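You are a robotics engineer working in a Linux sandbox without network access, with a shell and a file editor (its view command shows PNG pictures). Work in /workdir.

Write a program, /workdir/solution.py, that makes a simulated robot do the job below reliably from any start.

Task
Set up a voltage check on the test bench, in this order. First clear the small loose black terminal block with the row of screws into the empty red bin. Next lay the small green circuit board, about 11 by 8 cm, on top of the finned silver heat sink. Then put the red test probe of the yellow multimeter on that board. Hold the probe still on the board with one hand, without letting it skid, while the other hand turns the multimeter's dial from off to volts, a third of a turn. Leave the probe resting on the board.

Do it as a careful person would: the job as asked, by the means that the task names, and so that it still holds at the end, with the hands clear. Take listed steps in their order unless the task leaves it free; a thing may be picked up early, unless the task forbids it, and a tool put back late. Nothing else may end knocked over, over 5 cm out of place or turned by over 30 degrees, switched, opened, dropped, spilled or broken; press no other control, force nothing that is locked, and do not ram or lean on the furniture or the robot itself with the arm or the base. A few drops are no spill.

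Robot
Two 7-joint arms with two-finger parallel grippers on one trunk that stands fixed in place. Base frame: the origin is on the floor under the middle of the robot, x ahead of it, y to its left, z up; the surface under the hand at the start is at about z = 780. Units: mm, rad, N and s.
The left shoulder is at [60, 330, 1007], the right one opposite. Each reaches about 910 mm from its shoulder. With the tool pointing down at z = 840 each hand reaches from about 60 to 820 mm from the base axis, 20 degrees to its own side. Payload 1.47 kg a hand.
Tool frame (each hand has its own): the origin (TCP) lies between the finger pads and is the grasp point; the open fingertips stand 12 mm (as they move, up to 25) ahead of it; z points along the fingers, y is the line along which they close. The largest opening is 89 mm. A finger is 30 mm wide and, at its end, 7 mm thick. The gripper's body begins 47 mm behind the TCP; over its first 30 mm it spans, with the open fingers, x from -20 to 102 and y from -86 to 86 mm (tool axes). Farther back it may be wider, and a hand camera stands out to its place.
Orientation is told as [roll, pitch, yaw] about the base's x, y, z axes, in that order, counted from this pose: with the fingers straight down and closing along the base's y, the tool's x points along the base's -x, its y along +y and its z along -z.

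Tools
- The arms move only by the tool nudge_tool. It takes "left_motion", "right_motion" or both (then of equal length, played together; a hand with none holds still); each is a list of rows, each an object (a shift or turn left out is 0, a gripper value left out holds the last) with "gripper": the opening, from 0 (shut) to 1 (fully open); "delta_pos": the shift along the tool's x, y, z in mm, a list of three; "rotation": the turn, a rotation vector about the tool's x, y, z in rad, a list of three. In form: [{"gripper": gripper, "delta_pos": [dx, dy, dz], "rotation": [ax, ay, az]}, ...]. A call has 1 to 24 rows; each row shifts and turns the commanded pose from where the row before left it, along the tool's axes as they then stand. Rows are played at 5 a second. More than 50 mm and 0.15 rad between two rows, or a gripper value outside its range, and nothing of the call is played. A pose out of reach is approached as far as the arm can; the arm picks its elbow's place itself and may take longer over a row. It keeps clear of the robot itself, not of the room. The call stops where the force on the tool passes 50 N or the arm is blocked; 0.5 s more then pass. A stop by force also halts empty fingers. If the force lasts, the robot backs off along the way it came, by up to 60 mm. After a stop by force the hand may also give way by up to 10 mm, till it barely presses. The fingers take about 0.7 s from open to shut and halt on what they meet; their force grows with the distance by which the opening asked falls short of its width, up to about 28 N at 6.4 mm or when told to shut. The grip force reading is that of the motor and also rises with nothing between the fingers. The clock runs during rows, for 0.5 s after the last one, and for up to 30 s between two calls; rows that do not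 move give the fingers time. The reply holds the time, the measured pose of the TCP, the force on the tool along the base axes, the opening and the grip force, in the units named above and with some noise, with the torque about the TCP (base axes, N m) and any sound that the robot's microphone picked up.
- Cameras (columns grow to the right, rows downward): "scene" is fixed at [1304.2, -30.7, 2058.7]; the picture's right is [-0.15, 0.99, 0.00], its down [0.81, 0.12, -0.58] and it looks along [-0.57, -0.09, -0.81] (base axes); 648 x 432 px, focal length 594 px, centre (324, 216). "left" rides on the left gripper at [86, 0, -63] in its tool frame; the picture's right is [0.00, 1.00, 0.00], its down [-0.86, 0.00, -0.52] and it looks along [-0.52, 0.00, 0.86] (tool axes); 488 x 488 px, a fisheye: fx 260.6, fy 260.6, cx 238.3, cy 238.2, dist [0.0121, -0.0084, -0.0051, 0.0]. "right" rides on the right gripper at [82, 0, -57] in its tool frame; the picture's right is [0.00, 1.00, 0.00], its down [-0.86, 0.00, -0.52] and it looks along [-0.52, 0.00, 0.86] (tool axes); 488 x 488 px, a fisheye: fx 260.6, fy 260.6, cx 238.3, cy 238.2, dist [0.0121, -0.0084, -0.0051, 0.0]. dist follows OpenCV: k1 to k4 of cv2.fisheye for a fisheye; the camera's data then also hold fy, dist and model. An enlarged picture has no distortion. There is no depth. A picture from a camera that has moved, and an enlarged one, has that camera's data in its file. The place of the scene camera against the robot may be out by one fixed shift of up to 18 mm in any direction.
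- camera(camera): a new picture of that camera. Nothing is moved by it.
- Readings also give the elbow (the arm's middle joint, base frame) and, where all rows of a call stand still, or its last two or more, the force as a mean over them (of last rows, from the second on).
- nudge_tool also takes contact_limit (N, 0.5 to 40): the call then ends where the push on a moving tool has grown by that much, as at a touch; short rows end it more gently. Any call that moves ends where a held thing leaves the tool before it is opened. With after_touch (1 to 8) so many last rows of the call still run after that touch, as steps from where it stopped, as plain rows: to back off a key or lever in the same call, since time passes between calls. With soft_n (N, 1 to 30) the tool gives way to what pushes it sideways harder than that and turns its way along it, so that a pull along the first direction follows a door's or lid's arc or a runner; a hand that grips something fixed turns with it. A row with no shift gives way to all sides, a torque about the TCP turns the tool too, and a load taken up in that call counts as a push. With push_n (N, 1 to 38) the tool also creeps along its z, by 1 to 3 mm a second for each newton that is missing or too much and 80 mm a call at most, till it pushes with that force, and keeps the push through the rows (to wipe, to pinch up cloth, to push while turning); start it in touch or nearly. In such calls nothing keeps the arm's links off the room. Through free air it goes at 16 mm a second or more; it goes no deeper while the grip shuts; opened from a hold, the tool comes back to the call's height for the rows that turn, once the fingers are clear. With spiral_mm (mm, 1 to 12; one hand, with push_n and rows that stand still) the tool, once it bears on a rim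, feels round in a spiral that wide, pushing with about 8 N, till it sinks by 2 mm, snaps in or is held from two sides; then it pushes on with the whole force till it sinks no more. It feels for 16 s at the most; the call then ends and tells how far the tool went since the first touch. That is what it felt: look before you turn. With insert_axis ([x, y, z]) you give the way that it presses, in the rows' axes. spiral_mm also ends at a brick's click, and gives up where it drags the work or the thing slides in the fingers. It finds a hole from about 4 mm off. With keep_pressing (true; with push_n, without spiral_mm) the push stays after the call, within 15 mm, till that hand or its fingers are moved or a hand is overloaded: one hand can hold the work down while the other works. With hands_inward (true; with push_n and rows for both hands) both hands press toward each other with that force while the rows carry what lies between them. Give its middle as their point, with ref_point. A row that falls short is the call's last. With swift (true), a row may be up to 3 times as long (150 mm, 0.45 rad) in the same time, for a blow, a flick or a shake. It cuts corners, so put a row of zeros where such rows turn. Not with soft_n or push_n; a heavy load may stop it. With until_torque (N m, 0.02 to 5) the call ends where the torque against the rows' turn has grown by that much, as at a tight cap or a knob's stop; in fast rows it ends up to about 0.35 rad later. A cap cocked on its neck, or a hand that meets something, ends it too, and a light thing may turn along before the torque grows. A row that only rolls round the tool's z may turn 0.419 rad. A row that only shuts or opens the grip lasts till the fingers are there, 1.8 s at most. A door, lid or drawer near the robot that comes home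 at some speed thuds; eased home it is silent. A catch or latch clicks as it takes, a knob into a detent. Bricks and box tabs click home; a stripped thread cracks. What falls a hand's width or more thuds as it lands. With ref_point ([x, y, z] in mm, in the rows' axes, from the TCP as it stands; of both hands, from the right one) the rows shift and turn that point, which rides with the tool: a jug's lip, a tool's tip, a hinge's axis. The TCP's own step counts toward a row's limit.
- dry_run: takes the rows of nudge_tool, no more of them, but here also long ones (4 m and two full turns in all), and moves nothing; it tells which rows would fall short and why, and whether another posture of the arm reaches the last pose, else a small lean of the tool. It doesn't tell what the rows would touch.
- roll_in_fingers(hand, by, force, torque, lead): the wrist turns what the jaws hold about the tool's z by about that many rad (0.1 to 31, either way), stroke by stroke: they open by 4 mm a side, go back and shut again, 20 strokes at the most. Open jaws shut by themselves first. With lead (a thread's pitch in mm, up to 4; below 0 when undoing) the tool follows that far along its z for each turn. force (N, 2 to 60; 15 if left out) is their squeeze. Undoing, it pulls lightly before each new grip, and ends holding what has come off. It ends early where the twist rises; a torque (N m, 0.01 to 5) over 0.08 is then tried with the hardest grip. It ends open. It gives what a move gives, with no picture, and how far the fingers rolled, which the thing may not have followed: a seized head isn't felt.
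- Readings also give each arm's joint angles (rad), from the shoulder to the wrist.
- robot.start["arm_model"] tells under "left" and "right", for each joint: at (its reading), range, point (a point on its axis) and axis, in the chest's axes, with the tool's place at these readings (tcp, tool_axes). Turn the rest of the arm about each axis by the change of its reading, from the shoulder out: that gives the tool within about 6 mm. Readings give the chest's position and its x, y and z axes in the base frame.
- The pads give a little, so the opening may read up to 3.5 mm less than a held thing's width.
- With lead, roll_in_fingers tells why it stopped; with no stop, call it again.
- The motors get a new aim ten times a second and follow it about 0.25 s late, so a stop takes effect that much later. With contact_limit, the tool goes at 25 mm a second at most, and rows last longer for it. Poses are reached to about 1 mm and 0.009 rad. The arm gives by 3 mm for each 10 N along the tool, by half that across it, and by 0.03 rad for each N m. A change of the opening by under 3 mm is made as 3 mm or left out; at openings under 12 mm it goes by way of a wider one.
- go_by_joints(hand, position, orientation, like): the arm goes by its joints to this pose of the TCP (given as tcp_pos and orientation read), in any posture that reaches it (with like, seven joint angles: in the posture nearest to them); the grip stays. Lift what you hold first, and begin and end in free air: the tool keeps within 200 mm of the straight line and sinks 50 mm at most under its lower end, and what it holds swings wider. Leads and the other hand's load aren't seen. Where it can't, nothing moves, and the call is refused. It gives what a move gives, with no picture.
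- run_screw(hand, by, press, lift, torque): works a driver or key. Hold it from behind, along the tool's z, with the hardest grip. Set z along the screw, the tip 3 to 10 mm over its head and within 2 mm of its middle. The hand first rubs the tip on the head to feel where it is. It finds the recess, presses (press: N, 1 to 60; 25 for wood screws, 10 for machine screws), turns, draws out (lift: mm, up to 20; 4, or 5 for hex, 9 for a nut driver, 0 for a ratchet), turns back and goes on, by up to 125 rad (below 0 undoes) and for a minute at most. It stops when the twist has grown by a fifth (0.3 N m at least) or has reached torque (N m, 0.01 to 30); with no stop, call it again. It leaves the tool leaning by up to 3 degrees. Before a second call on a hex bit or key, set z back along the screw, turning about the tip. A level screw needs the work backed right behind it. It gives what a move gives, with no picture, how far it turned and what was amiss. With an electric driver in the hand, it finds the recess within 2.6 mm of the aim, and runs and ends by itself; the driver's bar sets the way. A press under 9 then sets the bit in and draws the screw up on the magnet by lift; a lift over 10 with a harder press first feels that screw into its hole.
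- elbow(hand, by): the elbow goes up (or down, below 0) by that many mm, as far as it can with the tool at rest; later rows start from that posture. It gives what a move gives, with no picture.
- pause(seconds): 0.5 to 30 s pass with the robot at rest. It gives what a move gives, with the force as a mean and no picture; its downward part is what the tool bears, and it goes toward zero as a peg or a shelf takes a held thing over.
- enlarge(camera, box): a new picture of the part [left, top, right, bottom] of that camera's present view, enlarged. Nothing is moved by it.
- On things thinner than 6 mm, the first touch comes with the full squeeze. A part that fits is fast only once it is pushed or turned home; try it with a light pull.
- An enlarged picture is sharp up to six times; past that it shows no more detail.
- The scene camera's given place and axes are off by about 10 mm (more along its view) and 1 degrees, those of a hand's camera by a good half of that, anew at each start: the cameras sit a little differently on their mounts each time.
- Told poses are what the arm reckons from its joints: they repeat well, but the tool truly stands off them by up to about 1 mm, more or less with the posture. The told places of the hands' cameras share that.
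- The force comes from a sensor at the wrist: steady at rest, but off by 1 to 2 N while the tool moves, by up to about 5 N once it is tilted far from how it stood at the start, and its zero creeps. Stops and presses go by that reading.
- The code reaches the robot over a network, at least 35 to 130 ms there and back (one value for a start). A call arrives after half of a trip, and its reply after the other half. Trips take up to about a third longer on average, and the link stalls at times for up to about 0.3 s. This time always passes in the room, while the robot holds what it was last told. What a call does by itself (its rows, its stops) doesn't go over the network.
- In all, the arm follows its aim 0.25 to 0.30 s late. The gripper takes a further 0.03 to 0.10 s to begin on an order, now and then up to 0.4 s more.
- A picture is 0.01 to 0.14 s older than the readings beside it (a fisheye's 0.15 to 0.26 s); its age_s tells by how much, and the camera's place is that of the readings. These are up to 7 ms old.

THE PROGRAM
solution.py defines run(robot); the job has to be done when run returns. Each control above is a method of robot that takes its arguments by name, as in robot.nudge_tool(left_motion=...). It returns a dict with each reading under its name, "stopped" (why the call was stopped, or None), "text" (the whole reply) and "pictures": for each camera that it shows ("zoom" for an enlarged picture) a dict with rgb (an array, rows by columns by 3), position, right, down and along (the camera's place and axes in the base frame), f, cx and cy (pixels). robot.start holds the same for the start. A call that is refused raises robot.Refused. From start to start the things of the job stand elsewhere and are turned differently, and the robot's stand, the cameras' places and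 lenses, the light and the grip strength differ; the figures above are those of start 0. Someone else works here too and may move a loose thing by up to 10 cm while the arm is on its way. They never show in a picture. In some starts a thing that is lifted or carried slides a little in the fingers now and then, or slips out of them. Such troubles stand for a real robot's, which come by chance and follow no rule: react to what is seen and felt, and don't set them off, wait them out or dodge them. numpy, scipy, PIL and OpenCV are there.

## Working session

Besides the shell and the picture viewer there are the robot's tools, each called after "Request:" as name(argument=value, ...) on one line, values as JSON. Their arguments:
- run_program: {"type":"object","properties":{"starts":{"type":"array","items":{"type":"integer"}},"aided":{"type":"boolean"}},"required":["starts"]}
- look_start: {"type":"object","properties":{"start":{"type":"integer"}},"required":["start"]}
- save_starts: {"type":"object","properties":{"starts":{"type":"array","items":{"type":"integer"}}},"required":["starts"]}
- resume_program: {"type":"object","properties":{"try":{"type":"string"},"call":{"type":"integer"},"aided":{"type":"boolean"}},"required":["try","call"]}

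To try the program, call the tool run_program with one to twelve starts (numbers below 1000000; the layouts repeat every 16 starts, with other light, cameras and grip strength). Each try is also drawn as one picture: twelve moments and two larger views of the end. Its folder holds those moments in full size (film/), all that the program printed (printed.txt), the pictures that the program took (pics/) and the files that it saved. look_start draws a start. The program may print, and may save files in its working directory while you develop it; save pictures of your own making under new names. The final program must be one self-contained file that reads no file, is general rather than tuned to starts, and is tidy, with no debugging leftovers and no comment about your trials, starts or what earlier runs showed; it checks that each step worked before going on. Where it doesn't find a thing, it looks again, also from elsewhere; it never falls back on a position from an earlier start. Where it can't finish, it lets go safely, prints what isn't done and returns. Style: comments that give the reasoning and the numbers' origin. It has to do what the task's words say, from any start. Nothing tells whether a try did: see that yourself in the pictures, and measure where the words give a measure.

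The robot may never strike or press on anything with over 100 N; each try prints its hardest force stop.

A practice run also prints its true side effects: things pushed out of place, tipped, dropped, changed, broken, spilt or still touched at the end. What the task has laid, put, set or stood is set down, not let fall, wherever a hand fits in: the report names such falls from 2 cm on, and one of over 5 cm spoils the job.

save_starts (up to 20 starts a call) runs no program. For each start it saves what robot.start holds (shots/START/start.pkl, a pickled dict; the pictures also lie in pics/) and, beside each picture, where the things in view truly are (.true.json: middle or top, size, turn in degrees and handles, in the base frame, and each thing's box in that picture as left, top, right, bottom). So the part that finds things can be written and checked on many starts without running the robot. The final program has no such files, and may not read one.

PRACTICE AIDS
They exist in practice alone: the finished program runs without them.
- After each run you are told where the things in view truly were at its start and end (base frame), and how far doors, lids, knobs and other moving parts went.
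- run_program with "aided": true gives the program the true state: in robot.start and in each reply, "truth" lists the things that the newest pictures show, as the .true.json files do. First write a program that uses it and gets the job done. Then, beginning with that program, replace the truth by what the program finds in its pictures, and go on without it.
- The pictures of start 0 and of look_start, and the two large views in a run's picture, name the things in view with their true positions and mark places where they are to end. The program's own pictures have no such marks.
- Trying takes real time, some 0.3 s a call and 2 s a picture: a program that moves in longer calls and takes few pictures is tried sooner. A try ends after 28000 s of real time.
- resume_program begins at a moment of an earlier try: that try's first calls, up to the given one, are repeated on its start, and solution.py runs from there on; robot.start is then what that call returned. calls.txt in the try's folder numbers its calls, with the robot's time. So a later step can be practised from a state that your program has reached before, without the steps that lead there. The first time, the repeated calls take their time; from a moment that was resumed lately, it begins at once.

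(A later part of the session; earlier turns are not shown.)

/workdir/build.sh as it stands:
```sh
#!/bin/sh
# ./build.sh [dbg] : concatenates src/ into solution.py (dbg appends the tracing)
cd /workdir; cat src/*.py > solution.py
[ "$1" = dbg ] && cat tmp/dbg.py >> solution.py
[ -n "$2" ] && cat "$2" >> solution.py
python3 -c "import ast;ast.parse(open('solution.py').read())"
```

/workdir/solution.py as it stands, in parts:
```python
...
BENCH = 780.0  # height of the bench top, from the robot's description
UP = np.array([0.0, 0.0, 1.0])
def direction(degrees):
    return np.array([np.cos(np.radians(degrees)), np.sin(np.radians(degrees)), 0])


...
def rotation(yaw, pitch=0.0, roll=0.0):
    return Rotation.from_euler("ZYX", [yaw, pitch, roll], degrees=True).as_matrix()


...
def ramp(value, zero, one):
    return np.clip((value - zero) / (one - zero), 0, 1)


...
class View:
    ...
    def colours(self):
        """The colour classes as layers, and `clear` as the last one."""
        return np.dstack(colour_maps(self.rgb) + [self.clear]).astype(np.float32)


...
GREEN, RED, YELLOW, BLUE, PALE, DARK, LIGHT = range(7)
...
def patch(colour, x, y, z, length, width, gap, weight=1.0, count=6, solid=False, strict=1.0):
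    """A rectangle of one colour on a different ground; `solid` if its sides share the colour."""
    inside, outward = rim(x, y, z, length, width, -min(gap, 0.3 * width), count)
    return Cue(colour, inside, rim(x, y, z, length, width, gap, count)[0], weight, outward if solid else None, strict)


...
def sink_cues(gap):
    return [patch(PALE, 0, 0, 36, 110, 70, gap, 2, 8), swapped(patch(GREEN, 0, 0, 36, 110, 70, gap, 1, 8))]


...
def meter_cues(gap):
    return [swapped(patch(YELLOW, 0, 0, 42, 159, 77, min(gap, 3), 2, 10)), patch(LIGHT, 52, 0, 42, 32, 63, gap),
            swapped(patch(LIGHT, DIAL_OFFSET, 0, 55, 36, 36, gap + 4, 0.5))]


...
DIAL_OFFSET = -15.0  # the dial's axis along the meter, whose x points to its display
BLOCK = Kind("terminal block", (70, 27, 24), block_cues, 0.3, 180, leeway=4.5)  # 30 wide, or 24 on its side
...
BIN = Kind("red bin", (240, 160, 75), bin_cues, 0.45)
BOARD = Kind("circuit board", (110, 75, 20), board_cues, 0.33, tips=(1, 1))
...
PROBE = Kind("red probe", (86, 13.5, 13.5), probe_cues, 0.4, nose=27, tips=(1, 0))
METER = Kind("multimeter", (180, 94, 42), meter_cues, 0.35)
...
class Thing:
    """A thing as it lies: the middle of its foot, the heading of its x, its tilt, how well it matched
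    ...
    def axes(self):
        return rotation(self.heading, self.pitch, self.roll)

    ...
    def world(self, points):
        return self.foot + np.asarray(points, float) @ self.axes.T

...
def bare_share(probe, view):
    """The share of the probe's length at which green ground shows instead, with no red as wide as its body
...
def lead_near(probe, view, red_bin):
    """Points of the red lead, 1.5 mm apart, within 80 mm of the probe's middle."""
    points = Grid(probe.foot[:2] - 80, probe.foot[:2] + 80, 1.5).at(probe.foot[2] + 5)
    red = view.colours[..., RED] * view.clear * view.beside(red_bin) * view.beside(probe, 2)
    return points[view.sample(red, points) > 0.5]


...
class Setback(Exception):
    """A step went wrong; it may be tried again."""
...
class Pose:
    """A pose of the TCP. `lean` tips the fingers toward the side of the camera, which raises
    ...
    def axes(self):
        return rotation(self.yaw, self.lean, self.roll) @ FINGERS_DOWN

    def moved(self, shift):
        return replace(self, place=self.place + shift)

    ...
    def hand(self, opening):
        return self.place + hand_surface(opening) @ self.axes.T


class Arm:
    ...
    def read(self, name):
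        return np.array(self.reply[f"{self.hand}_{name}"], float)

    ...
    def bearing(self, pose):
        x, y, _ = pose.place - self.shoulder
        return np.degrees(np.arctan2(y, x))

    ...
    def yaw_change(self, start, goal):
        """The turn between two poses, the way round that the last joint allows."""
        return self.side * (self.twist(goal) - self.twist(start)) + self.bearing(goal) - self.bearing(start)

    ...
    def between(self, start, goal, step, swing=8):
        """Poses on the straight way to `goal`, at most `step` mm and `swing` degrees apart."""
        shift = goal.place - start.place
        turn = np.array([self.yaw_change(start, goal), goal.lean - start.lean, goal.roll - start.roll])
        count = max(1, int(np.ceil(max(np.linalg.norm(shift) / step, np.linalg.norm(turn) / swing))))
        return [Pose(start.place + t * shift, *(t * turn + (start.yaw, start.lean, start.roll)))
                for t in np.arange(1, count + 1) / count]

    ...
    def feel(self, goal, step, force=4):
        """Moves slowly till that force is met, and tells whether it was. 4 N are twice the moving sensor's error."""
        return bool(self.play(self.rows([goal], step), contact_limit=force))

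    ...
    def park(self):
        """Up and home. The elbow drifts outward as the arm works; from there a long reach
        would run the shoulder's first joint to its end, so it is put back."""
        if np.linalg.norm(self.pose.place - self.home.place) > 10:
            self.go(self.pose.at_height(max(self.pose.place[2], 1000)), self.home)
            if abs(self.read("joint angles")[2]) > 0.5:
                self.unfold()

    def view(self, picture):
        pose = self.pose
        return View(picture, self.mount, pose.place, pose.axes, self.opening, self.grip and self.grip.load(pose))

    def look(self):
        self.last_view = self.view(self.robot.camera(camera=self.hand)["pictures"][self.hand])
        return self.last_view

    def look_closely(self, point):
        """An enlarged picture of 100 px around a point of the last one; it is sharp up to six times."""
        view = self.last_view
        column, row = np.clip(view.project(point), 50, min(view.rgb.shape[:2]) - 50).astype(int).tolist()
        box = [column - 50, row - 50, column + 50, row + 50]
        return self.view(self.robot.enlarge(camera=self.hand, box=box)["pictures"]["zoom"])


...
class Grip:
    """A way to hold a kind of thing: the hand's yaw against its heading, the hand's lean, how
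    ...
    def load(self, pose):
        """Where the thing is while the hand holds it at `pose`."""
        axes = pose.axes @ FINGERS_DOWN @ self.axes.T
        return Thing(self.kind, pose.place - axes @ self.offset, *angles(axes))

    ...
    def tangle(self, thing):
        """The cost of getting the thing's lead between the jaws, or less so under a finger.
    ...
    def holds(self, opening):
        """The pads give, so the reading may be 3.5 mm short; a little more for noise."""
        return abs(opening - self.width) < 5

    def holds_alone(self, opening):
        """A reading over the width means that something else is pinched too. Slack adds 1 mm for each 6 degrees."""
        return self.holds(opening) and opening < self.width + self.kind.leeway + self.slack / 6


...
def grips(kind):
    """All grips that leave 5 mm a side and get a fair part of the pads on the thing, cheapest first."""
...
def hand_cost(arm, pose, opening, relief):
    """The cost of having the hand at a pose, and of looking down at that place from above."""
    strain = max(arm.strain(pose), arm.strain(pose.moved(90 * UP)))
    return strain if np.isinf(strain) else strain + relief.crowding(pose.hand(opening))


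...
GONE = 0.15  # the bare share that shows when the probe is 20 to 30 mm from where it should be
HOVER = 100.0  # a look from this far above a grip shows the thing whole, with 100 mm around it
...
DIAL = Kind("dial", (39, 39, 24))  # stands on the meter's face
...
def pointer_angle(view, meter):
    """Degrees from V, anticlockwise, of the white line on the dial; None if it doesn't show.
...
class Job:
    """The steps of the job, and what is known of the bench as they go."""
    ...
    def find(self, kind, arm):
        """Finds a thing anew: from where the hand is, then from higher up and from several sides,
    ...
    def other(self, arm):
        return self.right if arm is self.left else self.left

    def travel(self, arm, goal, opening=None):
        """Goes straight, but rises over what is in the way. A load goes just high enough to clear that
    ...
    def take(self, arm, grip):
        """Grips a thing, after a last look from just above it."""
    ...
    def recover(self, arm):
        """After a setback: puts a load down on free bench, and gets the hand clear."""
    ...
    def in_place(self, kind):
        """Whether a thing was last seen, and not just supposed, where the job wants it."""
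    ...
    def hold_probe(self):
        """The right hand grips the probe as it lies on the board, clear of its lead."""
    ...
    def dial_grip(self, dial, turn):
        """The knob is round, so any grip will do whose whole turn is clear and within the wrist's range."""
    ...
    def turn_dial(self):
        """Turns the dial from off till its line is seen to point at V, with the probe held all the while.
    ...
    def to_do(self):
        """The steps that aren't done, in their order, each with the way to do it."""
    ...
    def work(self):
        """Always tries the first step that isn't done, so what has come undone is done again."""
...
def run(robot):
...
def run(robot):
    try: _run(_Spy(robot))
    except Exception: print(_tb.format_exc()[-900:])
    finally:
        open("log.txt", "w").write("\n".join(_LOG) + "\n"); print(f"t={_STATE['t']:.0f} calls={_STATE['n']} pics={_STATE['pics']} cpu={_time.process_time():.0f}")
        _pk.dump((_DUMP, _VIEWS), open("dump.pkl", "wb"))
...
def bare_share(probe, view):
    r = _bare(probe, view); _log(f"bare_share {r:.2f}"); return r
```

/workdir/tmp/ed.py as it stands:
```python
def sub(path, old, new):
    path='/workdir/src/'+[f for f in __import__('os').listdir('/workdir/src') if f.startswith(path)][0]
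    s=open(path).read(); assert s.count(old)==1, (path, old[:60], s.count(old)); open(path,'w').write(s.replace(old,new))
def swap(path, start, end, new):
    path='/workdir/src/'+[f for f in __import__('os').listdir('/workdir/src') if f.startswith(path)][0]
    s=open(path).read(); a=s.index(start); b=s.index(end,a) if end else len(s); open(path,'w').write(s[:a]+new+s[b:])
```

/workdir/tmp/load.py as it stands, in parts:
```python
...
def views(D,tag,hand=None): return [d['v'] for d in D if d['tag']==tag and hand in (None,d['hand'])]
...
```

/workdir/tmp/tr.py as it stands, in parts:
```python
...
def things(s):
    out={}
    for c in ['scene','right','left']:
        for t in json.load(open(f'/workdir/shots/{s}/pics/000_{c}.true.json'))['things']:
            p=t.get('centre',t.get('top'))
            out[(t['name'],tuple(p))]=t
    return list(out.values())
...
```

```bash
cd /workdir; sed -n 291,560p src/h_job.py
```

```text
                         for price, goal in on_bench(self.things, arm.grip.kind, self.clutter.front_edge)]
                self.set_down(arm, rank_goals(arm, arm.grip, arm.pose, roomiest(spots, relief), relief)[0].goal)
            except Setback:
                if arm.grip and arm.grip.holds(arm.opening):
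                    arm.feel(arm.pose.at_height(BENCH), 4)
        if arm.grip:
            self.dropped.add(arm.grip.kind)
            self.let_go(arm)
        elif arm.pose.place[2] < BENCH + 130:
            arm.go(arm.pose.at_height(BENCH + 130))

    # ---- putting one thing on another

    def first_workable(self, plans, thing):
        """The first of these plans that the robot itself finds within reach, or None."""
        for plan in plans:
            start, end = plan.grip.taking(thing), plan.grip.pose(plan.goal)
            self.other(plan.arm).park()
            if plan.arm.can_reach(start.moved(90 * UP), start, start.moved(90 * UP), end.moved(90 * UP), end):
                return plan
        return None

    def plan_move(self, kind, goals, arms):
        """Plans a move, and tells whether it is direct. Where no one grip suits both ends,
        it plans a stop on free bench instead."""
        thing, relief = self.things[kind], self.relief(but=kind)
        plan = self.first_workable(best_plans(arms, thing, goals(self.things), relief, self.failed), thing)
        bar = plan.cost - 2 if plan else np.inf  # both halves of the way have to be clearly better
        if bar > 3:
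            stops = best_plans(arms, thing, on_bench(self.things, kind, self.clutter.front_edge), relief, self.failed)
            stop = self.first_workable([stop for stop in stops if stop.cost < bar], thing)
            if stop and any(onward.cost < bar for onward in
                            best_plans(self.arms, stop.goal, goals({**self.things, kind: stop.goal}), relief, ())):
                return stop, False
        if not plan:
            del self.things[kind]  # it may be a mere likeness, so it is sought anew
            self.clutter = None
            raise Setback(f"no hand reaches the {kind.name}")
        return plan, True

    def vantage(self, arm, goal):
        """From where the camera sees the goal's base past the load: the bin from right above, the others from
        a board's length off. The board is best held back from the camera, the slim probe to one side."""
        above = arm.grip.pose(goal).moved((arm.grip.sag + 12) * UP)
        if goal.kind == BLOCK:
            return above.moved((BIN.size[2] - BIN_FLOOR) * UP)

        def stop(turn):
            return above.moved(BOARD.size[0] * direction(above.yaw + turn))

        def cost(turn):
            if arm.grip.load(stop(turn)).foot[0] < min(goal.foot[0], self.clutter.front_edge + 70) - 1:
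                return np.inf  # it could fall to the floor there
            detour = np.linalg.norm(stop(turn).place - arm.pose.place)
            return abs(abs(turn) - 90 * (goal.kind is PROBE)) / 30 + arm.strain(stop(turn)) + detour / 300

        return stop(min(range(-120, 121, 15), key=cost))

    def aim(self, arm, base, goals, goal):
        """Stops near the goal and checks its base; returns the goal as it is by then."""
        for _ in range(3):
            old = self.things[base]
            self.travel(arm, self.vantage(arm, goal))
            if not self.confirm(base, arm):
                self.find(base, arm)
            new = self.things[base]
            if new.foot[2] != old.foot[2]:
                break
            if np.linalg.norm(new.foot - old.foot) < 20 and abs(wrap(new.heading - old.heading, base.period)) < 10:
                return replace(goal, foot=goal.foot + new.foot - old.foot)
            relief = self.relief()
            plan = rank_goals(arm, arm.grip, arm.pose, roomiest(goals(self.things), relief), relief)[0]
            if plan.cost > 6:
                break
            goal = plan.goal
        raise Setback(f"the {base.name} was moved to where this grip can't follow")

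    def move(self, kind, base, goals):
        """Moves a thing onto or into its base, and looks where it has come to lie."""
        if not self.things[base].match:
            self.left.park()
            self.find(base, self.right)
        # The plan from afar tells from where to look; the plan after that look is the one to follow.
        plan, direct = self.plan_move(kind, goals, self.arms)
        for _ in range(3):
            arm, old = plan.arm, self.things[kind]
            self.travel(arm, plan.grip.taking(old).moved(HOVER * UP), plan.grip.opening)
            moved = np.linalg.norm(self.find(kind, arm).foot - old.foot) > 15
            plan, direct = self.plan_move(kind, goals, self.arms if moved else [arm])
            if not moved:
                break
        arm = plan.arm
        # What fell into its place is set down anew, where the hand has room for that.
        if self.in_place(kind) and (kind not in self.dropped or plan.cost > 4):
            self.dropped.discard(kind)
            return
        if self.drag_clear(arm, kind):
            return
        self.take(arm, plan.grip)
        self.lift(arm)
        self.set_down(arm, self.aim(arm, base, goals, plan.goal) if direct else plan.goal)
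        if base is not SINK:  # which the board now hides
            self.find(base, arm)
        self.find(kind, arm)

    def in_place(self, kind):
        """Whether a thing was last seen, and not just supposed, where the job wants it."""
        thing, sink, board, probe = (self.things[key] for key in (kind, SINK, BOARD, PROBE))
        if kind is BLOCK:
            there = self.things[BIN].covers(outline(thing), 0).all()
        elif kind is BOARD:
            # Once the probe is on it, a board that still lies on the sink is left alone.
            laden = probe.foot[2] >= board.top and board.covers(probe.foot, 0)
            there = thing.foot[2] == sink.top and (laden or np.linalg.norm((thing.foot - sink.foot)[:2]) < 15)
        else:
            there = thing.foot[2] == board.top and board.covers(thing.foot, -18)
        return there and thing.match > 0

    # ---- the voltage check

    def hold_probe(self):
        """The right hand grips the probe as it lies on the board, clear of its lead."""
        arm = self.right
        self.left.park()

        def best_grip():
            probe, relief = self.things[PROBE], self.relief(but=PROBE)
            return min((grip for grip in grips(PROBE) if not grip.lean and not grip.skew),
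                       key=lambda grip: (grip.price + grip.tangle(probe) + hand_cost(arm, grip.pose(probe), grip.opening, relief)
                                         + abs(arm.yaw_change(arm.pose, grip.pose(probe))) / 250))

        grip = best_grip()
        self.travel(arm, grip.pose(self.things[PROBE]).moved(HOVER * UP), grip.opening)
        self.find(PROBE, arm)
        if not self.in_place(PROBE):
            raise Setback("the probe has left the board")
        self.take(arm, best_grip())

    def probe_is_held(self):
        """Whether the right hand still has the probe, at the height of the board."""
        arm = self.right
        arm.reply = self.robot.pause(seconds=0.5)
        return arm.grip.holds(arm.opening) and abs(arm.grip.load(arm.pose).foot[2] - self.things[BOARD].top) < 4

    def read_dial(self):
        """Looks at the meter from above; returns its dial as a thing that points the way its white line does."""
        arm = self.left
        for twist in (200, 160, 240, 120):
            old = self.things[METER]
            above = Pose(old.world((DIAL_OFFSET, 0, METER.size[2] + DIAL.size[2] + HOVER)), 0)
            self.travel(arm, replace(above, yaw=arm.bearing(above) + twist), Grip(DIAL, 0).opening)
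            meter = self.find(METER, arm)
            foot = meter.world((DIAL_OFFSET, 0, METER.size[2]))
            angle = pointer_angle(arm.look_closely(foot + DIAL.size[2] * UP), meter)
            if angle is not None and np.linalg.norm(meter.foot - old.foot) < 30:
                return Thing(DIAL, foot, meter.heading + angle), angle
        raise Setback("can't read the dial")

    def dial_grip(self, dial, turn):
        """The knob is round, so any grip will do whose whole turn is clear and within the wrist's range."""
        arm, relief = self.left, self.relief()

        def cost(grip):
            start, end = grip.pose(dial), grip.pose(replace(dial, heading=dial.heading + turn))
            if abs(arm.yaw_change(start, end) - turn) > 1:
                return np.inf
            return (max(hand_cost(arm, pose, grip.opening, relief) for pose in [start] + arm.between(start, end, 99, 20))
                    + abs(arm.yaw_change(arm.pose, start)) / 250)

        return min((Grip(DIAL, heading) for heading in range(0, 360, 15)), key=cost)

    def turn_dial(self):
        """Turns the dial from off till its line is seen to point at V, with the probe held all the while.
        A turn that was broken off begins again from off. The meter is loose and may turn along a little."""
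        arm, from_off = self.left, False
        for _ in range(6):
            dial, angle = self.read_dial()
            from_off = from_off or abs(angle - OFF) < 20
            if not self.probe_is_held():
                raise Setback("the probe isn't held any more")
            if from_off and abs(angle) < 5:
                return
            turn = (0 if from_off else OFF - 5) - angle
            grip = self.dial_grip(dial, turn)
            self.travel(arm, grip.pose(dial).moved((DIAL.size[2] + 25) * UP), grip.opening)
            if not self.confirm(METER, arm):
                continue
            self.close_on(arm, grip, replace(dial, foot=self.things[METER].world((DIAL_OFFSET, 0, METER.size[2]))))
            try:
                arm.go(replace(arm.pose, yaw=arm.pose.yaw + turn))
            finally:
                arm.set_fingers(grip.opening)
        raise Setback("the dial doesn't settle at V")

    def switch_to_volts(self):
        """Presses the probe onto the board with the right hand for as long as the left one is at the dial."""
        arm = self.right
        self.hold_probe()
        resting = arm.pose
        try:
            if arm.play([STILL] * 10, push_n=PRESS, keep_pressing=True) or not self.probe_is_held():
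                raise Setback("the probe doesn't bear on the board")
            self.turn_dial()
            self.at_volts = True
        finally:
            # The press goes first, or the opening fingers would land on the board and drag it.
            # The arm's aim lies deeper than its reading by its give, 0.3 mm for each newton.
            arm.play(arm.rows([resting.moved(0.3 * PRESS * UP)], 1) + [STILL])
            self.let_go(arm)
        self.find(PROBE, arm)

    # ---- the whole

    def to_do(self):
        """The steps that aren't done, in their order, each with the way to do it."""
        def settled(kind):
            return self.clutter and self.in_place(kind) and kind not in self.dropped

        steps = [("find the things on the bench", self.clutter, self.get_bearings),
                 ("put the terminal block into the bin", settled(BLOCK), lambda: self.move(BLOCK, BIN, in_bin)),
                 ("lay the board on the heat sink", settled(BOARD), lambda: self.move(BOARD, SINK, on_sink)),
                 ("leave the red probe on the board", settled(PROBE), lambda: self.move(PROBE, BOARD, on_board)),
                 ("turn the dial to volts while the probe is held", self.at_volts, self.switch_to_volts)]
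        return [(name, step) for name, done, step in steps if not done]

    def work(self):
        """Always tries the first step that isn't done, so what has come undone is done again."""
        tries = Counter()
        while self.to_do():
            name, step = self.to_do()[0]
            tries[name] += 1
            if tries[name] > ATTEMPTS:
                raise Setback(f"{ATTEMPTS} tries didn't {name}")
            try:
                step()
            except (Setback, self.robot.Refused) as setback:
                print("Setback:", setback)
                for arm in self.arms:
                    self.recover(arm)
                if tries[name] % 4 == 0:  # other things may have been shifted, which the map doesn't follow
                    self.clutter = None


def run(robot):
    job = Job(robot)
    try:
        job.work()
    except (Setback, robot.Refused) as reason:
        print("Stopped:", reason)
    finally:
        for arm in job.arms:
            try:
                job.recover(arm)
                arm.park()
            except (Setback, robot.Refused) as reason:
                print(f"The {arm.hand} hand isn't home: {reason}")
    print("Not done: " + "; ".join(name for name, _ in job.to_do()) if job.to_do() else "Done.")
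```

```bash
cd /workdir; awk 'length>120{print FILENAME":"FNR": "length}' src/*.py; ./build.sh; python3 -m pyflakes solution.py 2>&1 | head; python3 -m pycodestyle --max-line-length=120 solution.py 2>&1 | head -5; cat tmp/ed.py; cat tmp/dbg.py | head -80; cat tmp/tr.py
```

```text
src/a_head.py:34: 122
src/d_things.py:83: 121
src/d_things.py:199: 121
src/d_things.py:254: 122
src/d_things.py:259: 121
src/g_plan.py:118: 130
src/g_plan.py:133: 125
src/g_plan.py:136: 125
src/g_plan.py:267: 138
src/h_job.py:10: 124
src/h_job.py:11: 131
src/h_job.py:158: 122
src/h_job.py:201: 122
src/h_job.py:213: 125
src/h_job.py:240: 135
src/h_job.py:269: 121
src/h_job.py:419: 129
src/h_job.py:457: 121
python3.13: No module named pyflakes
python3.13: No module named pycodestyle
def sub(path, old, new):
    path='/workdir/src/'+[f for f in __import__('os').listdir('/workdir/src') if f.startswith(path)][0]
    s=open(path).read(); assert s.count(old)==1, (path, old[:60], s.count(old)); open(path,'w').write(s.replace(old,new))
def swap(path, start, end, new):
    path='/workdir/src/'+[f for f in __import__('os').listdir('/workdir/src') if f.startswith(path)][0]
    s=open(path).read(); a=s.index(start); b=s.index(end,a) if end else len(s); open(path,'w').write(s[:a]+new+s[b:])


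# ---- development only
import time as _time, json as _json, traceback as _tb, pickle as _pk
_run = run
_LOG = []
def _fmt(v):
    if isinstance(v, Thing):
        tilt = f" p{v.pitch:.0f} r{v.roll:.0f}" if v.pitch or v.roll else ""
        return f"{v.kind.name.split()[-1]}{'*' if v.kind is FALLEN_BLOCK else ''}({v.foot[0]:.0f},{v.foot[1]:.0f},{v.foot[2]:.0f},{wrap(v.heading):.0f}{tilt} m{v.match:.2f} s{v.seen:.2f})"
    if isinstance(v, Pose): return f"({v.place[0]:.0f},{v.place[1]:.0f},{v.place[2]:.1f},{wrap(v.yaw):.0f},{v.lean:.0f}" + (f",{v.roll:.0f})" if abs(v.roll) > 1.5 else ")")
    if isinstance(v, Grip): return f"G(t{v.turn} l{v.lean} s{v.shift} k{v.skew}{" slack" * (v.slack > 0)} o{v.opening:.0f})"
    if isinstance(v, Plan): return f"P({v.cost:.1f} {v.arm.hand} {_fmt(v.grip)} {_fmt(v.goal)})"
    if isinstance(v, Arm): return v.hand
    if isinstance(v, Kind): return v.name.split()[-1]
    if isinstance(v, (tuple, list)): return "[" + " ".join(_fmt(x) for x in v[:4]) + "]"
    if isinstance(v, (float, np.floating)): return f"{v:.1f}"
    if isinstance(v, (bool, np.bool_, int, str)) or v is None: return str(v)
    return "."
_STATE = dict(n=0, t=0, pics=0, truth={})
_TN = {"terminal block": "terminal block", "circuit board": "control board", "red probe": "test probe", "heat sink": "heat sink", "multimeter": "multimeter", "red bin": "red reject bin"}
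def _true(kind):
    t = _STATE["truth"].get(_TN[kind.name])
    return f"TRUE {t.get('centre', t.get('top'))} {t['yaw']}".replace(".0", "") if t else ""
def _log(s): _LOG.append(f"{_STATE['t']:6.1f} #{_STATE['n']} {s}")
def _trace(cls, name, extra=None):
    f = getattr(cls, name, None)
    if f is None: return
    def g(self, *a, **k):
        try: r = f(self, *a, **k)
        except Exception as e:
            _log(f"{name} {_fmt(a)} !! {e}"); raise
        _log(f"{name} {_fmt(a)} -> {_fmt(r)} {extra(self, a) if extra else ''}")
        return r
    setattr(cls, name, g)
for _n in ("plan_move", "drag_clear", "aim", "lift", "read_dial", "probe_is_held"): _trace(Job, _n)
_trace(Job, "find", lambda s, a: _true(a[0]))
_trace(Arm, "unfold", lambda s, a: s.hand)
_trace(Job, "confirm", lambda s, a: _fmt(_STATE.get("refined")))
_trace(Job, "get_bearings", lambda s, a: " ".join(_fmt(t) for t in s.things.values()))
for _n in ("feel", "set_fingers"): _trace(Arm, _n, lambda s, a: f"{s.hand} at {_fmt(s.pose)} o{s.opening:.1f} F{s.read('ft_force')} j3={s.read('joint angles')[2]:.1f}")
_refine = refine
def refine(*a, **k):
    _STATE["refined"] = r = _refine(*a, **k); return r
_search_fallen = search_fallen
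def search_fallen(kind, views, grid):
    t0 = _time.process_time(); r = _search_fallen(kind, views, grid)
    _log(f"fallen {_fmt(r)} {_true(kind)} cpu {_time.process_time() - t0:.0f}")
    _DUMP.append(dict(call="fallen", kind=kind.name, views=[v.index for v in views], grid=grid.low, found=_plain(r), truth=dict(_STATE["truth"])))
    return r
class _Spy:
    def __init__(self, robot): self._r = robot
    def __getattr__(self, n):
        f = getattr(self._r, n)
        if n in ("start", "Refused"): return f
        def g(**k):
            _STATE["n"] += 1
            r = f(**k); _STATE["t"] = r.get("t", _STATE["t"]) or _STATE["t"]
            if n in ("camera", "enlarge"):
                _STATE["pics"] += 1; _log(f"picture {_STATE['pics']} {n} {k.get('camera')}")
                for t in r.get("truth") or []:
                    if not (t["name"] == "test probe" and t.get("yaw") == -85): _STATE["truth"][t["name"]] = t
            if r.get("stopped") and "changed by as much" not in r["stopped"]: _log("STOP " + r["stopped"])
            if n == "dry_run" and "fall short" in r["text"]: _log("DRY " + r["text"][:200])
            for line in r["text"].splitlines():
                if "sound" in line.lower() or "heard" in line.lower(): _log("SOUND " + line[:150])
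            return r
        return g
_DUMP, _VIEWS = [], []
def _plain(t): return (t.kind.name, t.foot, t.heading, t.pitch, t.roll, t.match, t.seen, t.lead)
_view = Arm.view
def _keep_view(self, picture, *a):
    v = _view(self, picture, *a); v.index = len(_VIEWS)
    _VIEWS.append(dict(n=_STATE["n"], hand=self.hand, pic={k: x for k, x in picture.items() if k != "rgb"}, png=cv2.imencode(".png", v.rgb)[1], mount=v.mount, tcp=v.tcp, R=v.tool_axes, opening=v.opening, load=v.load and _plain(v.load), grip=self.grip and {**{k: x for k, x in vars(self.grip).items() if k in Grip.__dataclass_fields__}, "kind": self.grip.kind.name}, truth=dict(_STATE["truth"])))
    return v
Arm.view = _keep_view
def _dumping(name):
    f = getattr(Job, name)
    def g(self, kind, *a, **k):
        try: return f(self, kind, *a, **k)
import json,pickle,sys
def things(s):
    out={}
    for c in ['scene','right','left']:
        for t in json.load(open(f'/workdir/shots/{s}/pics/000_{c}.true.json'))['things']:
            p=t.get('centre',t.get('top'))
            out[(t['name'],tuple(p))]=t
    return list(out.values())
if __name__=='__main__':
  for s in map(int,sys.argv[1:]):
    d=pickle.load(open(f'/workdir/shots/{s}/start.pkl','rb'))
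    print('---',s,d['left_tcp_pos'],d['right_tcp_pos'],d['chest position'],d['pictures']['scene']['position'])
    for t in sorted(things(s),key=lambda t:t['name']):
        print('  ',t['name'][:16],[int(v) for v in t.get('centre',t.get('top'))],[int(v) for v in t.get('size',[])],t.get('yaw',''),t.get('now',''))
```

```bash
cd /workdir; ls shots | head -40 | tr '\n' ' '; python3 tmp/tr.py 0 | head -30
```

```text
0 1 10 11 12 13 14 15 2 3 4 5 6 7 8 9 --- 0 [384.7, 71.2, 1141.3] [362.8, -287.1, 1106.6] [0.1, -0.1, 1007.1] [1304.2  -30.7 2058.7]
   bench breaker le [650, 246, 877] []  60.0
   control board [620, -260, 790] [110, 75, 20] 0.0 
   heat sink [504, -211, 798] [70, 110, 36] -2.0 
   load bank handwh [540, 83, 828] []  0.0
   multimeter [478, 224, 800] [94, 180, 40] -78.0 
   multimeter dial [463, 220, 833] []  0.0
   red reject bin [507, -589, 784] [148, 228] 97.0 
   scope probe [618, -156, 787] [112, 13, 14] -82.0 
   terminal block [778, -232, 792] [70, 30, 24] 146.0 
   test probe [408, -184, 787] [112, 13, 14] 103.0 
   test probe [514, -76, 787] [112, 13, 14] -85.0 
```

```bash
cd /workdir; python3 - <<'E'
import sys; sys.path.insert(0,'tmp')
from tr import things
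from collections import defaultdict
rows=defaultdict(list)
for s in range(16):
    for t in things(s):
        p=t.get('centre',t.get('top'))
        n=t['name']
        if n=='test probe' and t.get('yaw')==-85: n='black probe'
        rows[n].append(f"{int(p[0])},{int(p[1])},{t.get('yaw','')}".replace('.0',''))
for n,v in rows.items(): print(n, ' | '.join(v))
E
```

```text
terminal block 778,-232,146 | 846,-384,166 | 782,-147,170 | 779,-365,-11 | 782,-315,-104 | 725,-166,49 | 768,-433,-123 | 572,-349,3 | 770,-223,-177 | 637,-252,-39 | 784,-172,-7 | 821,-322,-114 | 692,-430,-53 | 788,-346,-81 | 487,-185,70 | 806,-494,-132
red reject bin 507,-589,97 | 552,-609,-22 | 529,-381,90 | 545,-496,70 | 538,-530,86 | 454,-438,127 | 502,-472,133 | 456,-554,43 | 534,-514,-82 | 581,-441,5 | 552,-396,-85 | 636,-532,-132 | 502,-580,30 | 480,-482,139 | 479,-384,150 | 508,-536,124
control board 620,-260,0 | 670,-260,0 | 670,-160,0 | 640,-217,-2 | 620,-260,0 | 620,-210,0 | 741,-173,-178 | 620,-260,0 | 620,-210,0 | 670,-160,0 | 620,-210,0 | 641,-296,-60 | 620,-260,0 | 637,-252,-160 | 632,-175,0 | 684,-317,-15
heat sink 504,-211,-2 | 475,-200,-34 | 550,-97,0 | 459,-196,-105 | 440,-221,42 | 485,-189,36 | 500,-147,0 | 439,-221,159 | 419,-185,-43 | 441,-65,-168 | 499,-165,-176 | 449,-240,130 | 445,-230,-57 | 426,-169,158 | 392,-144,8 | 470,-293,-94
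test probe 408,-184,103 | 477,15,86 | 451,-150,-123 | 686,130,20 | 425,-81,-76 | 390,13,-117 | 394,-6,-179 | 711,79,34 | 635,176,94 | 457,23,-3 | 402,-184,-49 | 493,58,-44 | 506,32,12 | 436,-35,91 | 379,17,-121 | 466,-167,-64
multimeter dial 463,220, | 513,221, | 513,321, | 463,270, | 463,220, | 463,270, | 463,270, | 463,221, | 463,270, | 513,320, | 463,270, | 513,271, | 463,220, | 463,270, | 463,320, | 513,221,
load bank handwheel 540,83, | 590,83, | 590,183, | 540,133, | 540,83, | 540,133, | 540,133, | 540,83, | 540,133, | 590,183, | 540,133, | 590,133, | 540,83, | 540,133, | 540,183, | 590,83,
multimeter 478,224,-78 | 528,224,-78 | 528,324,-78 | 478,274,-78 | 478,224,-78 | 478,274,-78 | 478,274,-78 | 478,224,-78 | 478,274,-78 | 528,324,-78 | 478,274,-78 | 528,274,-78 | 478,224,-78 | 478,274,-78 | 478,324,-78 | 528,224,-78
black probe 514,-76,-85 | 564,-76,-85 | 564,24,-85 | 514,-26,-85 | 514,-76,-85 | 514,-26,-85 | 514,-26,-85 | 514,-76,-85 | 514,-26,-85 | 564,24,-85 | 514,-26,-85 | 564,-26,-85 | 515,-76,-85 | 514,-26,-85 | 514,24,-85 | 564,-76,-85
bench breaker lever 650,246, | 700,246, | 650,296, | 650,246, | 650,296, | 650,296, | 650,246, | 650,296, | 650,296, | 700,296, | 650,246, | 650,296, | 650,346, | 700,246,
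scope probe 618,-156,-82 | 618,-106,-82 | 618,-156,-82 | 618,-106,-82 | 618,-106,-82 | 618,-156,-82 | 618,-56,-82 | 668,-155,-82
probe lead 417,118, | 417,219, | 390,159, | 367,169, | 367,119, | 401,99, | 368,119, | 400,156, | 368,169, | 417,169, | 367,119, | 367,219, | 417,119,
parts bin 545,-496,70 | 538,-530,86 | 454,-438,127 | 502,-472,133 | 534,-514,-82 | 581,-441,5 | 552,-396,-85 | 480,-482,139 | 479,-384,150 | 508,-536,124
scope lead 853,-12,
```

```bash
cd /workdir; cat > tmp/tidy1.py <<'E'
import sys; sys.path.insert(0,'/workdir/tmp')
from ed import sub, swap

# ---- a
sub('a', '''red probe onto the board, and the dial to volts while the probe is held there.

Units''', '''red probe onto the board, and the dial to volts while the probe is held there.

Both hands first photograph the bench. From these pictures the program calibrates their
cameras, finds the job's things by their looks and maps all else as obstacles. For each
thing it then picks a hand, a grip and a place that keep clear of that map, looks again
just before gripping, sets the thing down by touch and looks where it has come to lie.
A step that fails, or comes undone later, is planned and done anew.

Units''')
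sub('a', '''    return np.degrees(np.arctan2([axes[1, 0], -axes[2, 0], axes[2, 1]], [axes[0, 0], np.hypot(*axes[2, 1:]), axes[2, 2]]))
''', '''    sines = [axes[1, 0], -axes[2, 0], axes[2, 1]]
    cosines = [axes[0, 0], np.hypot(*axes[2, 1:]), axes[2, 2]]
    return np.degrees(np.arctan2(sines, cosines))
''')

# ---- b
sub('b', '''    steps = np.arange(-15, 16, 3.0)
''', '''    steps = np.arange(-15, 16, 3.0)  # well over twice the mount's stated error
''')
sub('b', '''    """Places where two views, both laid flat on the bench plane, show the same detail."""
''', '''    """Places where two views, both laid flat on the bench plane, show the same detail,
    at most `reach` cells apart."""
''')
sub('b', '''        near = np.linalg.norm(grid.xy - view.pose()[0][:2], axis=-1) < 380
''', '''        near = np.linalg.norm(grid.xy - view.pose()[0][:2], axis=-1) < 380  # farther off, the view grazes
''')
sub('b', '''    for view in views:
        view.__dict__.pop("clear", None)
''', '''    for view in views:
        view.__dict__.pop("clear", None)  # it was worked out with the mount as it was before
''')

# ---- c
sub('c', '''    """How far the fingertips stand ahead of the TCP; they swing on 12 to 25 mm arcs."""''',
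 '''    """How far the fingertips, which swing on arcs, stand ahead of the TCP; measured by touching the bench."""''')

# ---- d
sub('d', '''    return cans + relays + [patch(BLUE, 0, 21, 15, 15, 7, gap, 1.5, 3), patch(YELLOW, 38.5, 0.5, 15, 14, 7, gap, 1.5, 3),
''', '''    return cans + relays + [patch(BLUE, 0, 21, 15, 15, 7, gap, 1.5, 3),
                            patch(YELLOW, 38.5, 0.5, 15, 14, 7, gap, 1.5, 3),
''')
sub('d', '''def sink_cues(gap):
''', '''def sink_cues(gap):
    """A pale slab on the green bench."""
''')
sub('d', '''def meter_cues(gap):
''', '''def meter_cues(gap):
    """A dark face in a yellow case, with a light display and a black knob."""
''')
sub('d', '''        self.weight = np.repeat([cue.weight / len(cue.inside) for cue in cues], counts) / sum(cue.weight for cue in cues)
''', '''        self.weight = np.repeat([cue.weight / len(cue.inside) for cue in cues], counts)
        self.weight /= self.weight.sum()
''')
sub('d', '''        cells = (Thing(kind, np.zeros(3), heading).world(template.points)[..., :2] / grid.step).round().astype(int) + half
''', '''        turned = template.points @ rotation(heading).T
        cells = (turned[..., :2] / grid.step).round().astype(int) + half
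''')
sub('d', '''            score += cv2.filter2D(np.ascontiguousarray(colours[..., colour]), -1, kernel, borderType=cv2.BORDER_CONSTANT)
''', '''            layer = np.ascontiguousarray(colours[..., colour])
            score += cv2.filter2D(layer, -1, kernel, borderType=cv2.BORDER_CONSTANT)
''')
sub('d', '''        best[np.linalg.norm(grid.xy - foot[:2], axis=-1) < 0.4 * kind.size[0]] = -9
''', '''        best[np.linalg.norm(grid.xy - foot[:2], axis=-1) < 0.4 * kind.size[0]] = -np.inf
''')

# ---- g
sub('g', '''            costs.append(harm @ (ramp(along, PAD / 2 + 6, PAD / 2 - 2) * ramp(across, self.opening / 2 + 12, self.width / 2 + 5)))
''', '''            at_pads = ramp(along, PAD / 2 + 6, PAD / 2 - 2) * ramp(across, self.opening / 2 + 12, self.width / 2 + 5)
            costs.append(harm @ at_pads)
''')
swap('g', '''    choices = product((0, 90, 180, 270)''', '''def outline''', '''    turns, leans = (0, 90, 180, 270), (-20, -10, 0, 10, 17, 24, 30, 36)
    shifts = (0, -12, 12, -24, 24, -34, 34, -43, 43, -48, 48)
    spares, skews, slacks = (22, 12), (0, -15, 15, -30, 30), {0, 15 * kind.tips[1]}
    every = [Grip(kind, *choice) for choice in product(turns, leans, shifts, spares, skews, slacks)]
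    fit = [grip for grip in every if grip.opening - grip.span >= 10 and grip.overlap >= min(kind.size[2] * 0.6, 20)]
    return sorted(fit, key=lambda grip: grip.price)


''')
sub('g', '''    places = [np.array([x, y, BENCH]) for x, y in product(np.arange(front_edge + kind.size[0] + kind.nose, 700, 40), range(-480, 40, 40))]
''', '''    nearest = front_edge + kind.size[0] + kind.nose
    places = [np.array([x, y, BENCH]) for x, y in product(np.arange(nearest, 700, 40), range(-480, 40, 40))]
''')
sub('g', '''PAD = 30.0  # a finger's width
''', '''# All choices are made by adding up costs on one scale: about 1 is a slight drawback, such as
# 25 degrees of lean, and from about 6 on the hand is likely to touch something.

PAD = 30.0  # a finger's width
''')
sub('g', '''    ways = [place - things[METER].world((-200, -100, 0))]
''', '''    ways = [place - things[METER].world(LEAD_ORIGIN)]
''')
sub('g', '''PAD = 30.0  # a finger's width
''', '''PAD = 30.0  # a finger's width
LEAD_ORIGIN = (-200, -100, 0)  # about where the lead's slack hangs, off the socket end in the meter's frame
''')

# ---- h
swap('h', 'SURVEY = {', 'RESTS_ON', '''SURVEY = {"left": [(430, 150, 1040, 10, 15), (520, 40, 1020, 70, 15),
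                   (660, 130, 1020, 165, 25), (520, 280, 1020, 260, 15)],
          "right": [(420, -480, 1040, -35, 15), (430, -170, 1040, 0, 15),
                    (560, -200, 1020, -90, 15), (700, -340, 1020, -180, 25)]}
''')
sub('h', '''ATTEMPTS = 12  # for each step
''', '''ATTEMPTS = 12  # for each step; a detour by the bench, a drag or a slip each use up one
''')
sub('h', '''  # it lies flat on the bench, as it did at the start''', '''  # flat on the bench, it needs no special care any more''')
sub('h', '''            self.things[kind] = replace(self.things[kind], lead=lead_near(self.things[kind], views[-1], self.things[BIN]))
''', '''            lead = lead_near(self.things[kind], views[-1], self.things[BIN])
            self.things[kind] = replace(self.things[kind], lead=lead)
''')
sub('h', '''        """Lowers the open hand around a thing, feeling for anything in the way, and shuts it. Returns the grip it got."""
''', '''        """Lowers the open hand around a thing, feeling for what is in the way, and shuts it; returns its grip."""
''')
sub('h', '''        if not grip.holds_alone(arm.opening) or (thing.kind is PROBE and bare_share(grip.load(arm.pose), arm.look()) > GONE):
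''', '''        if (not grip.holds_alone(arm.opening)
                or thing.kind is PROBE and bare_share(grip.load(arm.pose), arm.look()) > GONE):
''')
sub('h', '''            shift = min([0 * UP] + [way * direction(heading) for way in range(20, 121, 20) for heading in range(0, 360, 20)], key=cost)
            if arm.feel(start.moved(shift), 5):
''', '''            shifts = [way * direction(heading) for way in range(20, 121, 20) for heading in range(0, 360, 20)]
            if arm.feel(start.moved(min([0 * UP] + shifts, key=cost)), 5):
''')
sub('h', '''        """Draws a thing out of a place where the fingers have no room for it; tells whether there was need and a way."""
''', '''        """Draws a thing out of a place where the fingers have no room for it; tells whether it did."""
''')
sub('h', '''        if goal.kind == BLOCK:
''', '''        if goal.kind == BLOCK:  # whichever looks it has
''')
swap('h', '''    def hold_probe(self):''', '''    def dial_grip(''', '''    def hold_probe(self, arm):
        """Grips the probe as it lies on the board, upright and clear of its lead."""
        self.other(arm).park()

        def best_grip():
            probe, relief = self.things[PROBE], self.relief(but=PROBE)

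            def cost(grip):
                pose = grip.pose(probe)
                return (grip.price + grip.tangle(probe) + hand_cost(arm, pose, grip.opening, relief)
                        + abs(arm.yaw_change(arm.pose, pose)) / 250)

            return min((grip for grip in grips(PROBE) if not grip.lean and not grip.skew), key=cost)

        first = best_grip()
        self.travel(arm, first.pose(self.things[PROBE]).moved(HOVER * UP), first.opening)
        self.find(PROBE, arm)
        if not self.in_place(PROBE):
            raise Setback("the probe has left the board")
        self.take(arm, best_grip())

    def probe_is_held(self, arm):
        """Whether that hand still has the probe, at the height of the board."""
        arm.reply = self.robot.pause(seconds=0.5)
        return arm.grip.holds(arm.opening) and abs(arm.grip.load(arm.pose).foot[2] - self.things[BOARD].top) < 4

    def read_dial(self, arm):
        """Looks at the meter from above; returns its dial, as a thing that points the way its
        white line does, and that line's angle from V. Glare is dodged by turning the hand."""
        for twist in (200, 160, 240, 120):
            old = self.things[METER]
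            above = Pose(old.world((DIAL_OFFSET, 0, METER.size[2] + DIAL.size[2] + HOVER)), 0)
            self.travel(arm, replace(above, yaw=arm.bearing(above) + arm.side * twist), Grip(DIAL, 0).opening)
            meter = self.find(METER, arm)
            foot = meter.world((DIAL_OFFSET, 0, METER.size[2]))
            angle = pointer_angle(arm.look_closely(foot + DIAL.size[2] * UP), meter)
            if angle is not None and np.linalg.norm(meter.foot - old.foot) < 30:
                return Thing(DIAL, foot, meter.heading + angle), angle
        raise Setback("can't read the dial")

''')
sub('h', '''    def dial_grip(self, dial, turn):''', '''    def dial_grip(self, arm, dial, turn):''')
sub('h', '''        arm, relief = self.left, self.relief()

        def cost(grip):
            start, end''', '''        relief = self.relief()

        def cost(grip):
            start, end''')
sub('h', '''            return (max(hand_cost(arm, pose, grip.opening, relief) for pose in [start] + arm.between(start, end, 99, 20))
                    + abs(arm.yaw_change(arm.pose, start)) / 250)
''', '''            sweep = [start] + arm.between(start, end, np.inf, 20)
            return (max(hand_cost(arm, pose, grip.opening, relief) for pose in sweep)
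                    + abs(arm.yaw_change(arm.pose, start)) / 250)
''')
sub('h', '''    def turn_dial(self):''', '''    def turn_dial(self, arm):''')
sub('h', '''        arm, from_off = self.left, False
''', '''        from_off = False
''')
sub('h', '''self.read_dial()
''', '''self.read_dial(arm)
''')
sub('h', '''            if not self.probe_is_held():
''', '''            if not self.probe_is_held(self.other(arm)):
''')
sub('h', '''self.dial_grip(dial, turn)''', '''self.dial_grip(arm, dial, turn)''')
sub('h', '''        """Presses the probe onto the board with the right hand for as long as the left one is at the dial."""
        arm = self.right
        self.hold_probe()
''', '''        """The hand on the board's side presses the probe down for as long as the other one is at the dial."""
        arm = self.right if self.things[BOARD].foot[1] < self.things[METER].foot[1] else self.left
        self.hold_probe(arm)
''')
sub('h', '''or not self.probe_is_held():''', '''or not self.probe_is_held(arm):''')
sub('h', '''            self.turn_dial()
''', '''            self.turn_dial(self.other(arm))
''')
swap('h', 'def run(robot):', None, '''def run(robot):
    job = Job(robot)
    try:
        job.work()
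    except Exception as reason:  # whatever it is, the hands still have to let go and get clear
        print(f"Stopped: {reason!r}")
    for arm in job.arms:
        try:
            job.recover(arm)
            arm.park()
        except (Setback, robot.Refused) as reason:
            print(f"The {arm.hand} hand isn't home: {reason}")
    print("Not done: " + "; ".join(name for name, _ in job.to_do()) if job.to_do() else "Done.")
''')
E
python3 tmp/tidy1.py && ./build.sh && awk 'length>120{print FILENAME":"FNR": "length}' src/*.py; diff -r src src_v4 | wc -l
python3 - <<'E'
import ast,re
src=open('/workdir/solution.py').read(); tree=ast.parse(src)
names=[n.name for n in ast.walk(tree) if isinstance(n,(ast.FunctionDef,ast.ClassDef))]
names+=[t.id for n in tree.body if isinstance(n,ast.Assign) for t in ast.walk(n.targets[0]) if isinstance(t,ast.Name)]
names+=[a.asname or a.name for n in tree.body if isinstance(n,(ast.Import,ast.ImportFrom)) for a in n.names]
for n in names:
    if len(re.findall(r'\b'+n+r'\b',src))<2: print('unused',n)
E
```

```text
258
```

```bash
cd /workdir; python3 - <<'E'
import sys; sys.path.insert(0,'/workdir/tmp')
from ed import sub
sub('c','stand ahead of the TCP; measured by touching the bench.','stand ahead of the TCP, as measured at these openings.')
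sub('g',"# about where the lead's slack hangs, off the socket end in the meter's frame","# in the meter's frame: about where the lead from its sockets comes back onto the bench")
E
./build.sh && awk 'length>120{print FILENAME":"FNR": "length}' src/*.py; python3 -c "import solution; print('ok')"; rm -rf src_v5; cp -r src src_v5; tail -5 solution.py
```

```text
ok
            job.recover(arm)
            arm.park()
        except (Setback, robot.Refused) as reason:
            print(f"The {arm.hand} hand isn't home: {reason}")
    print("Not done: " + "; ".join(name for name, _ in job.to_do()) if job.to_do() else "Done.")
```

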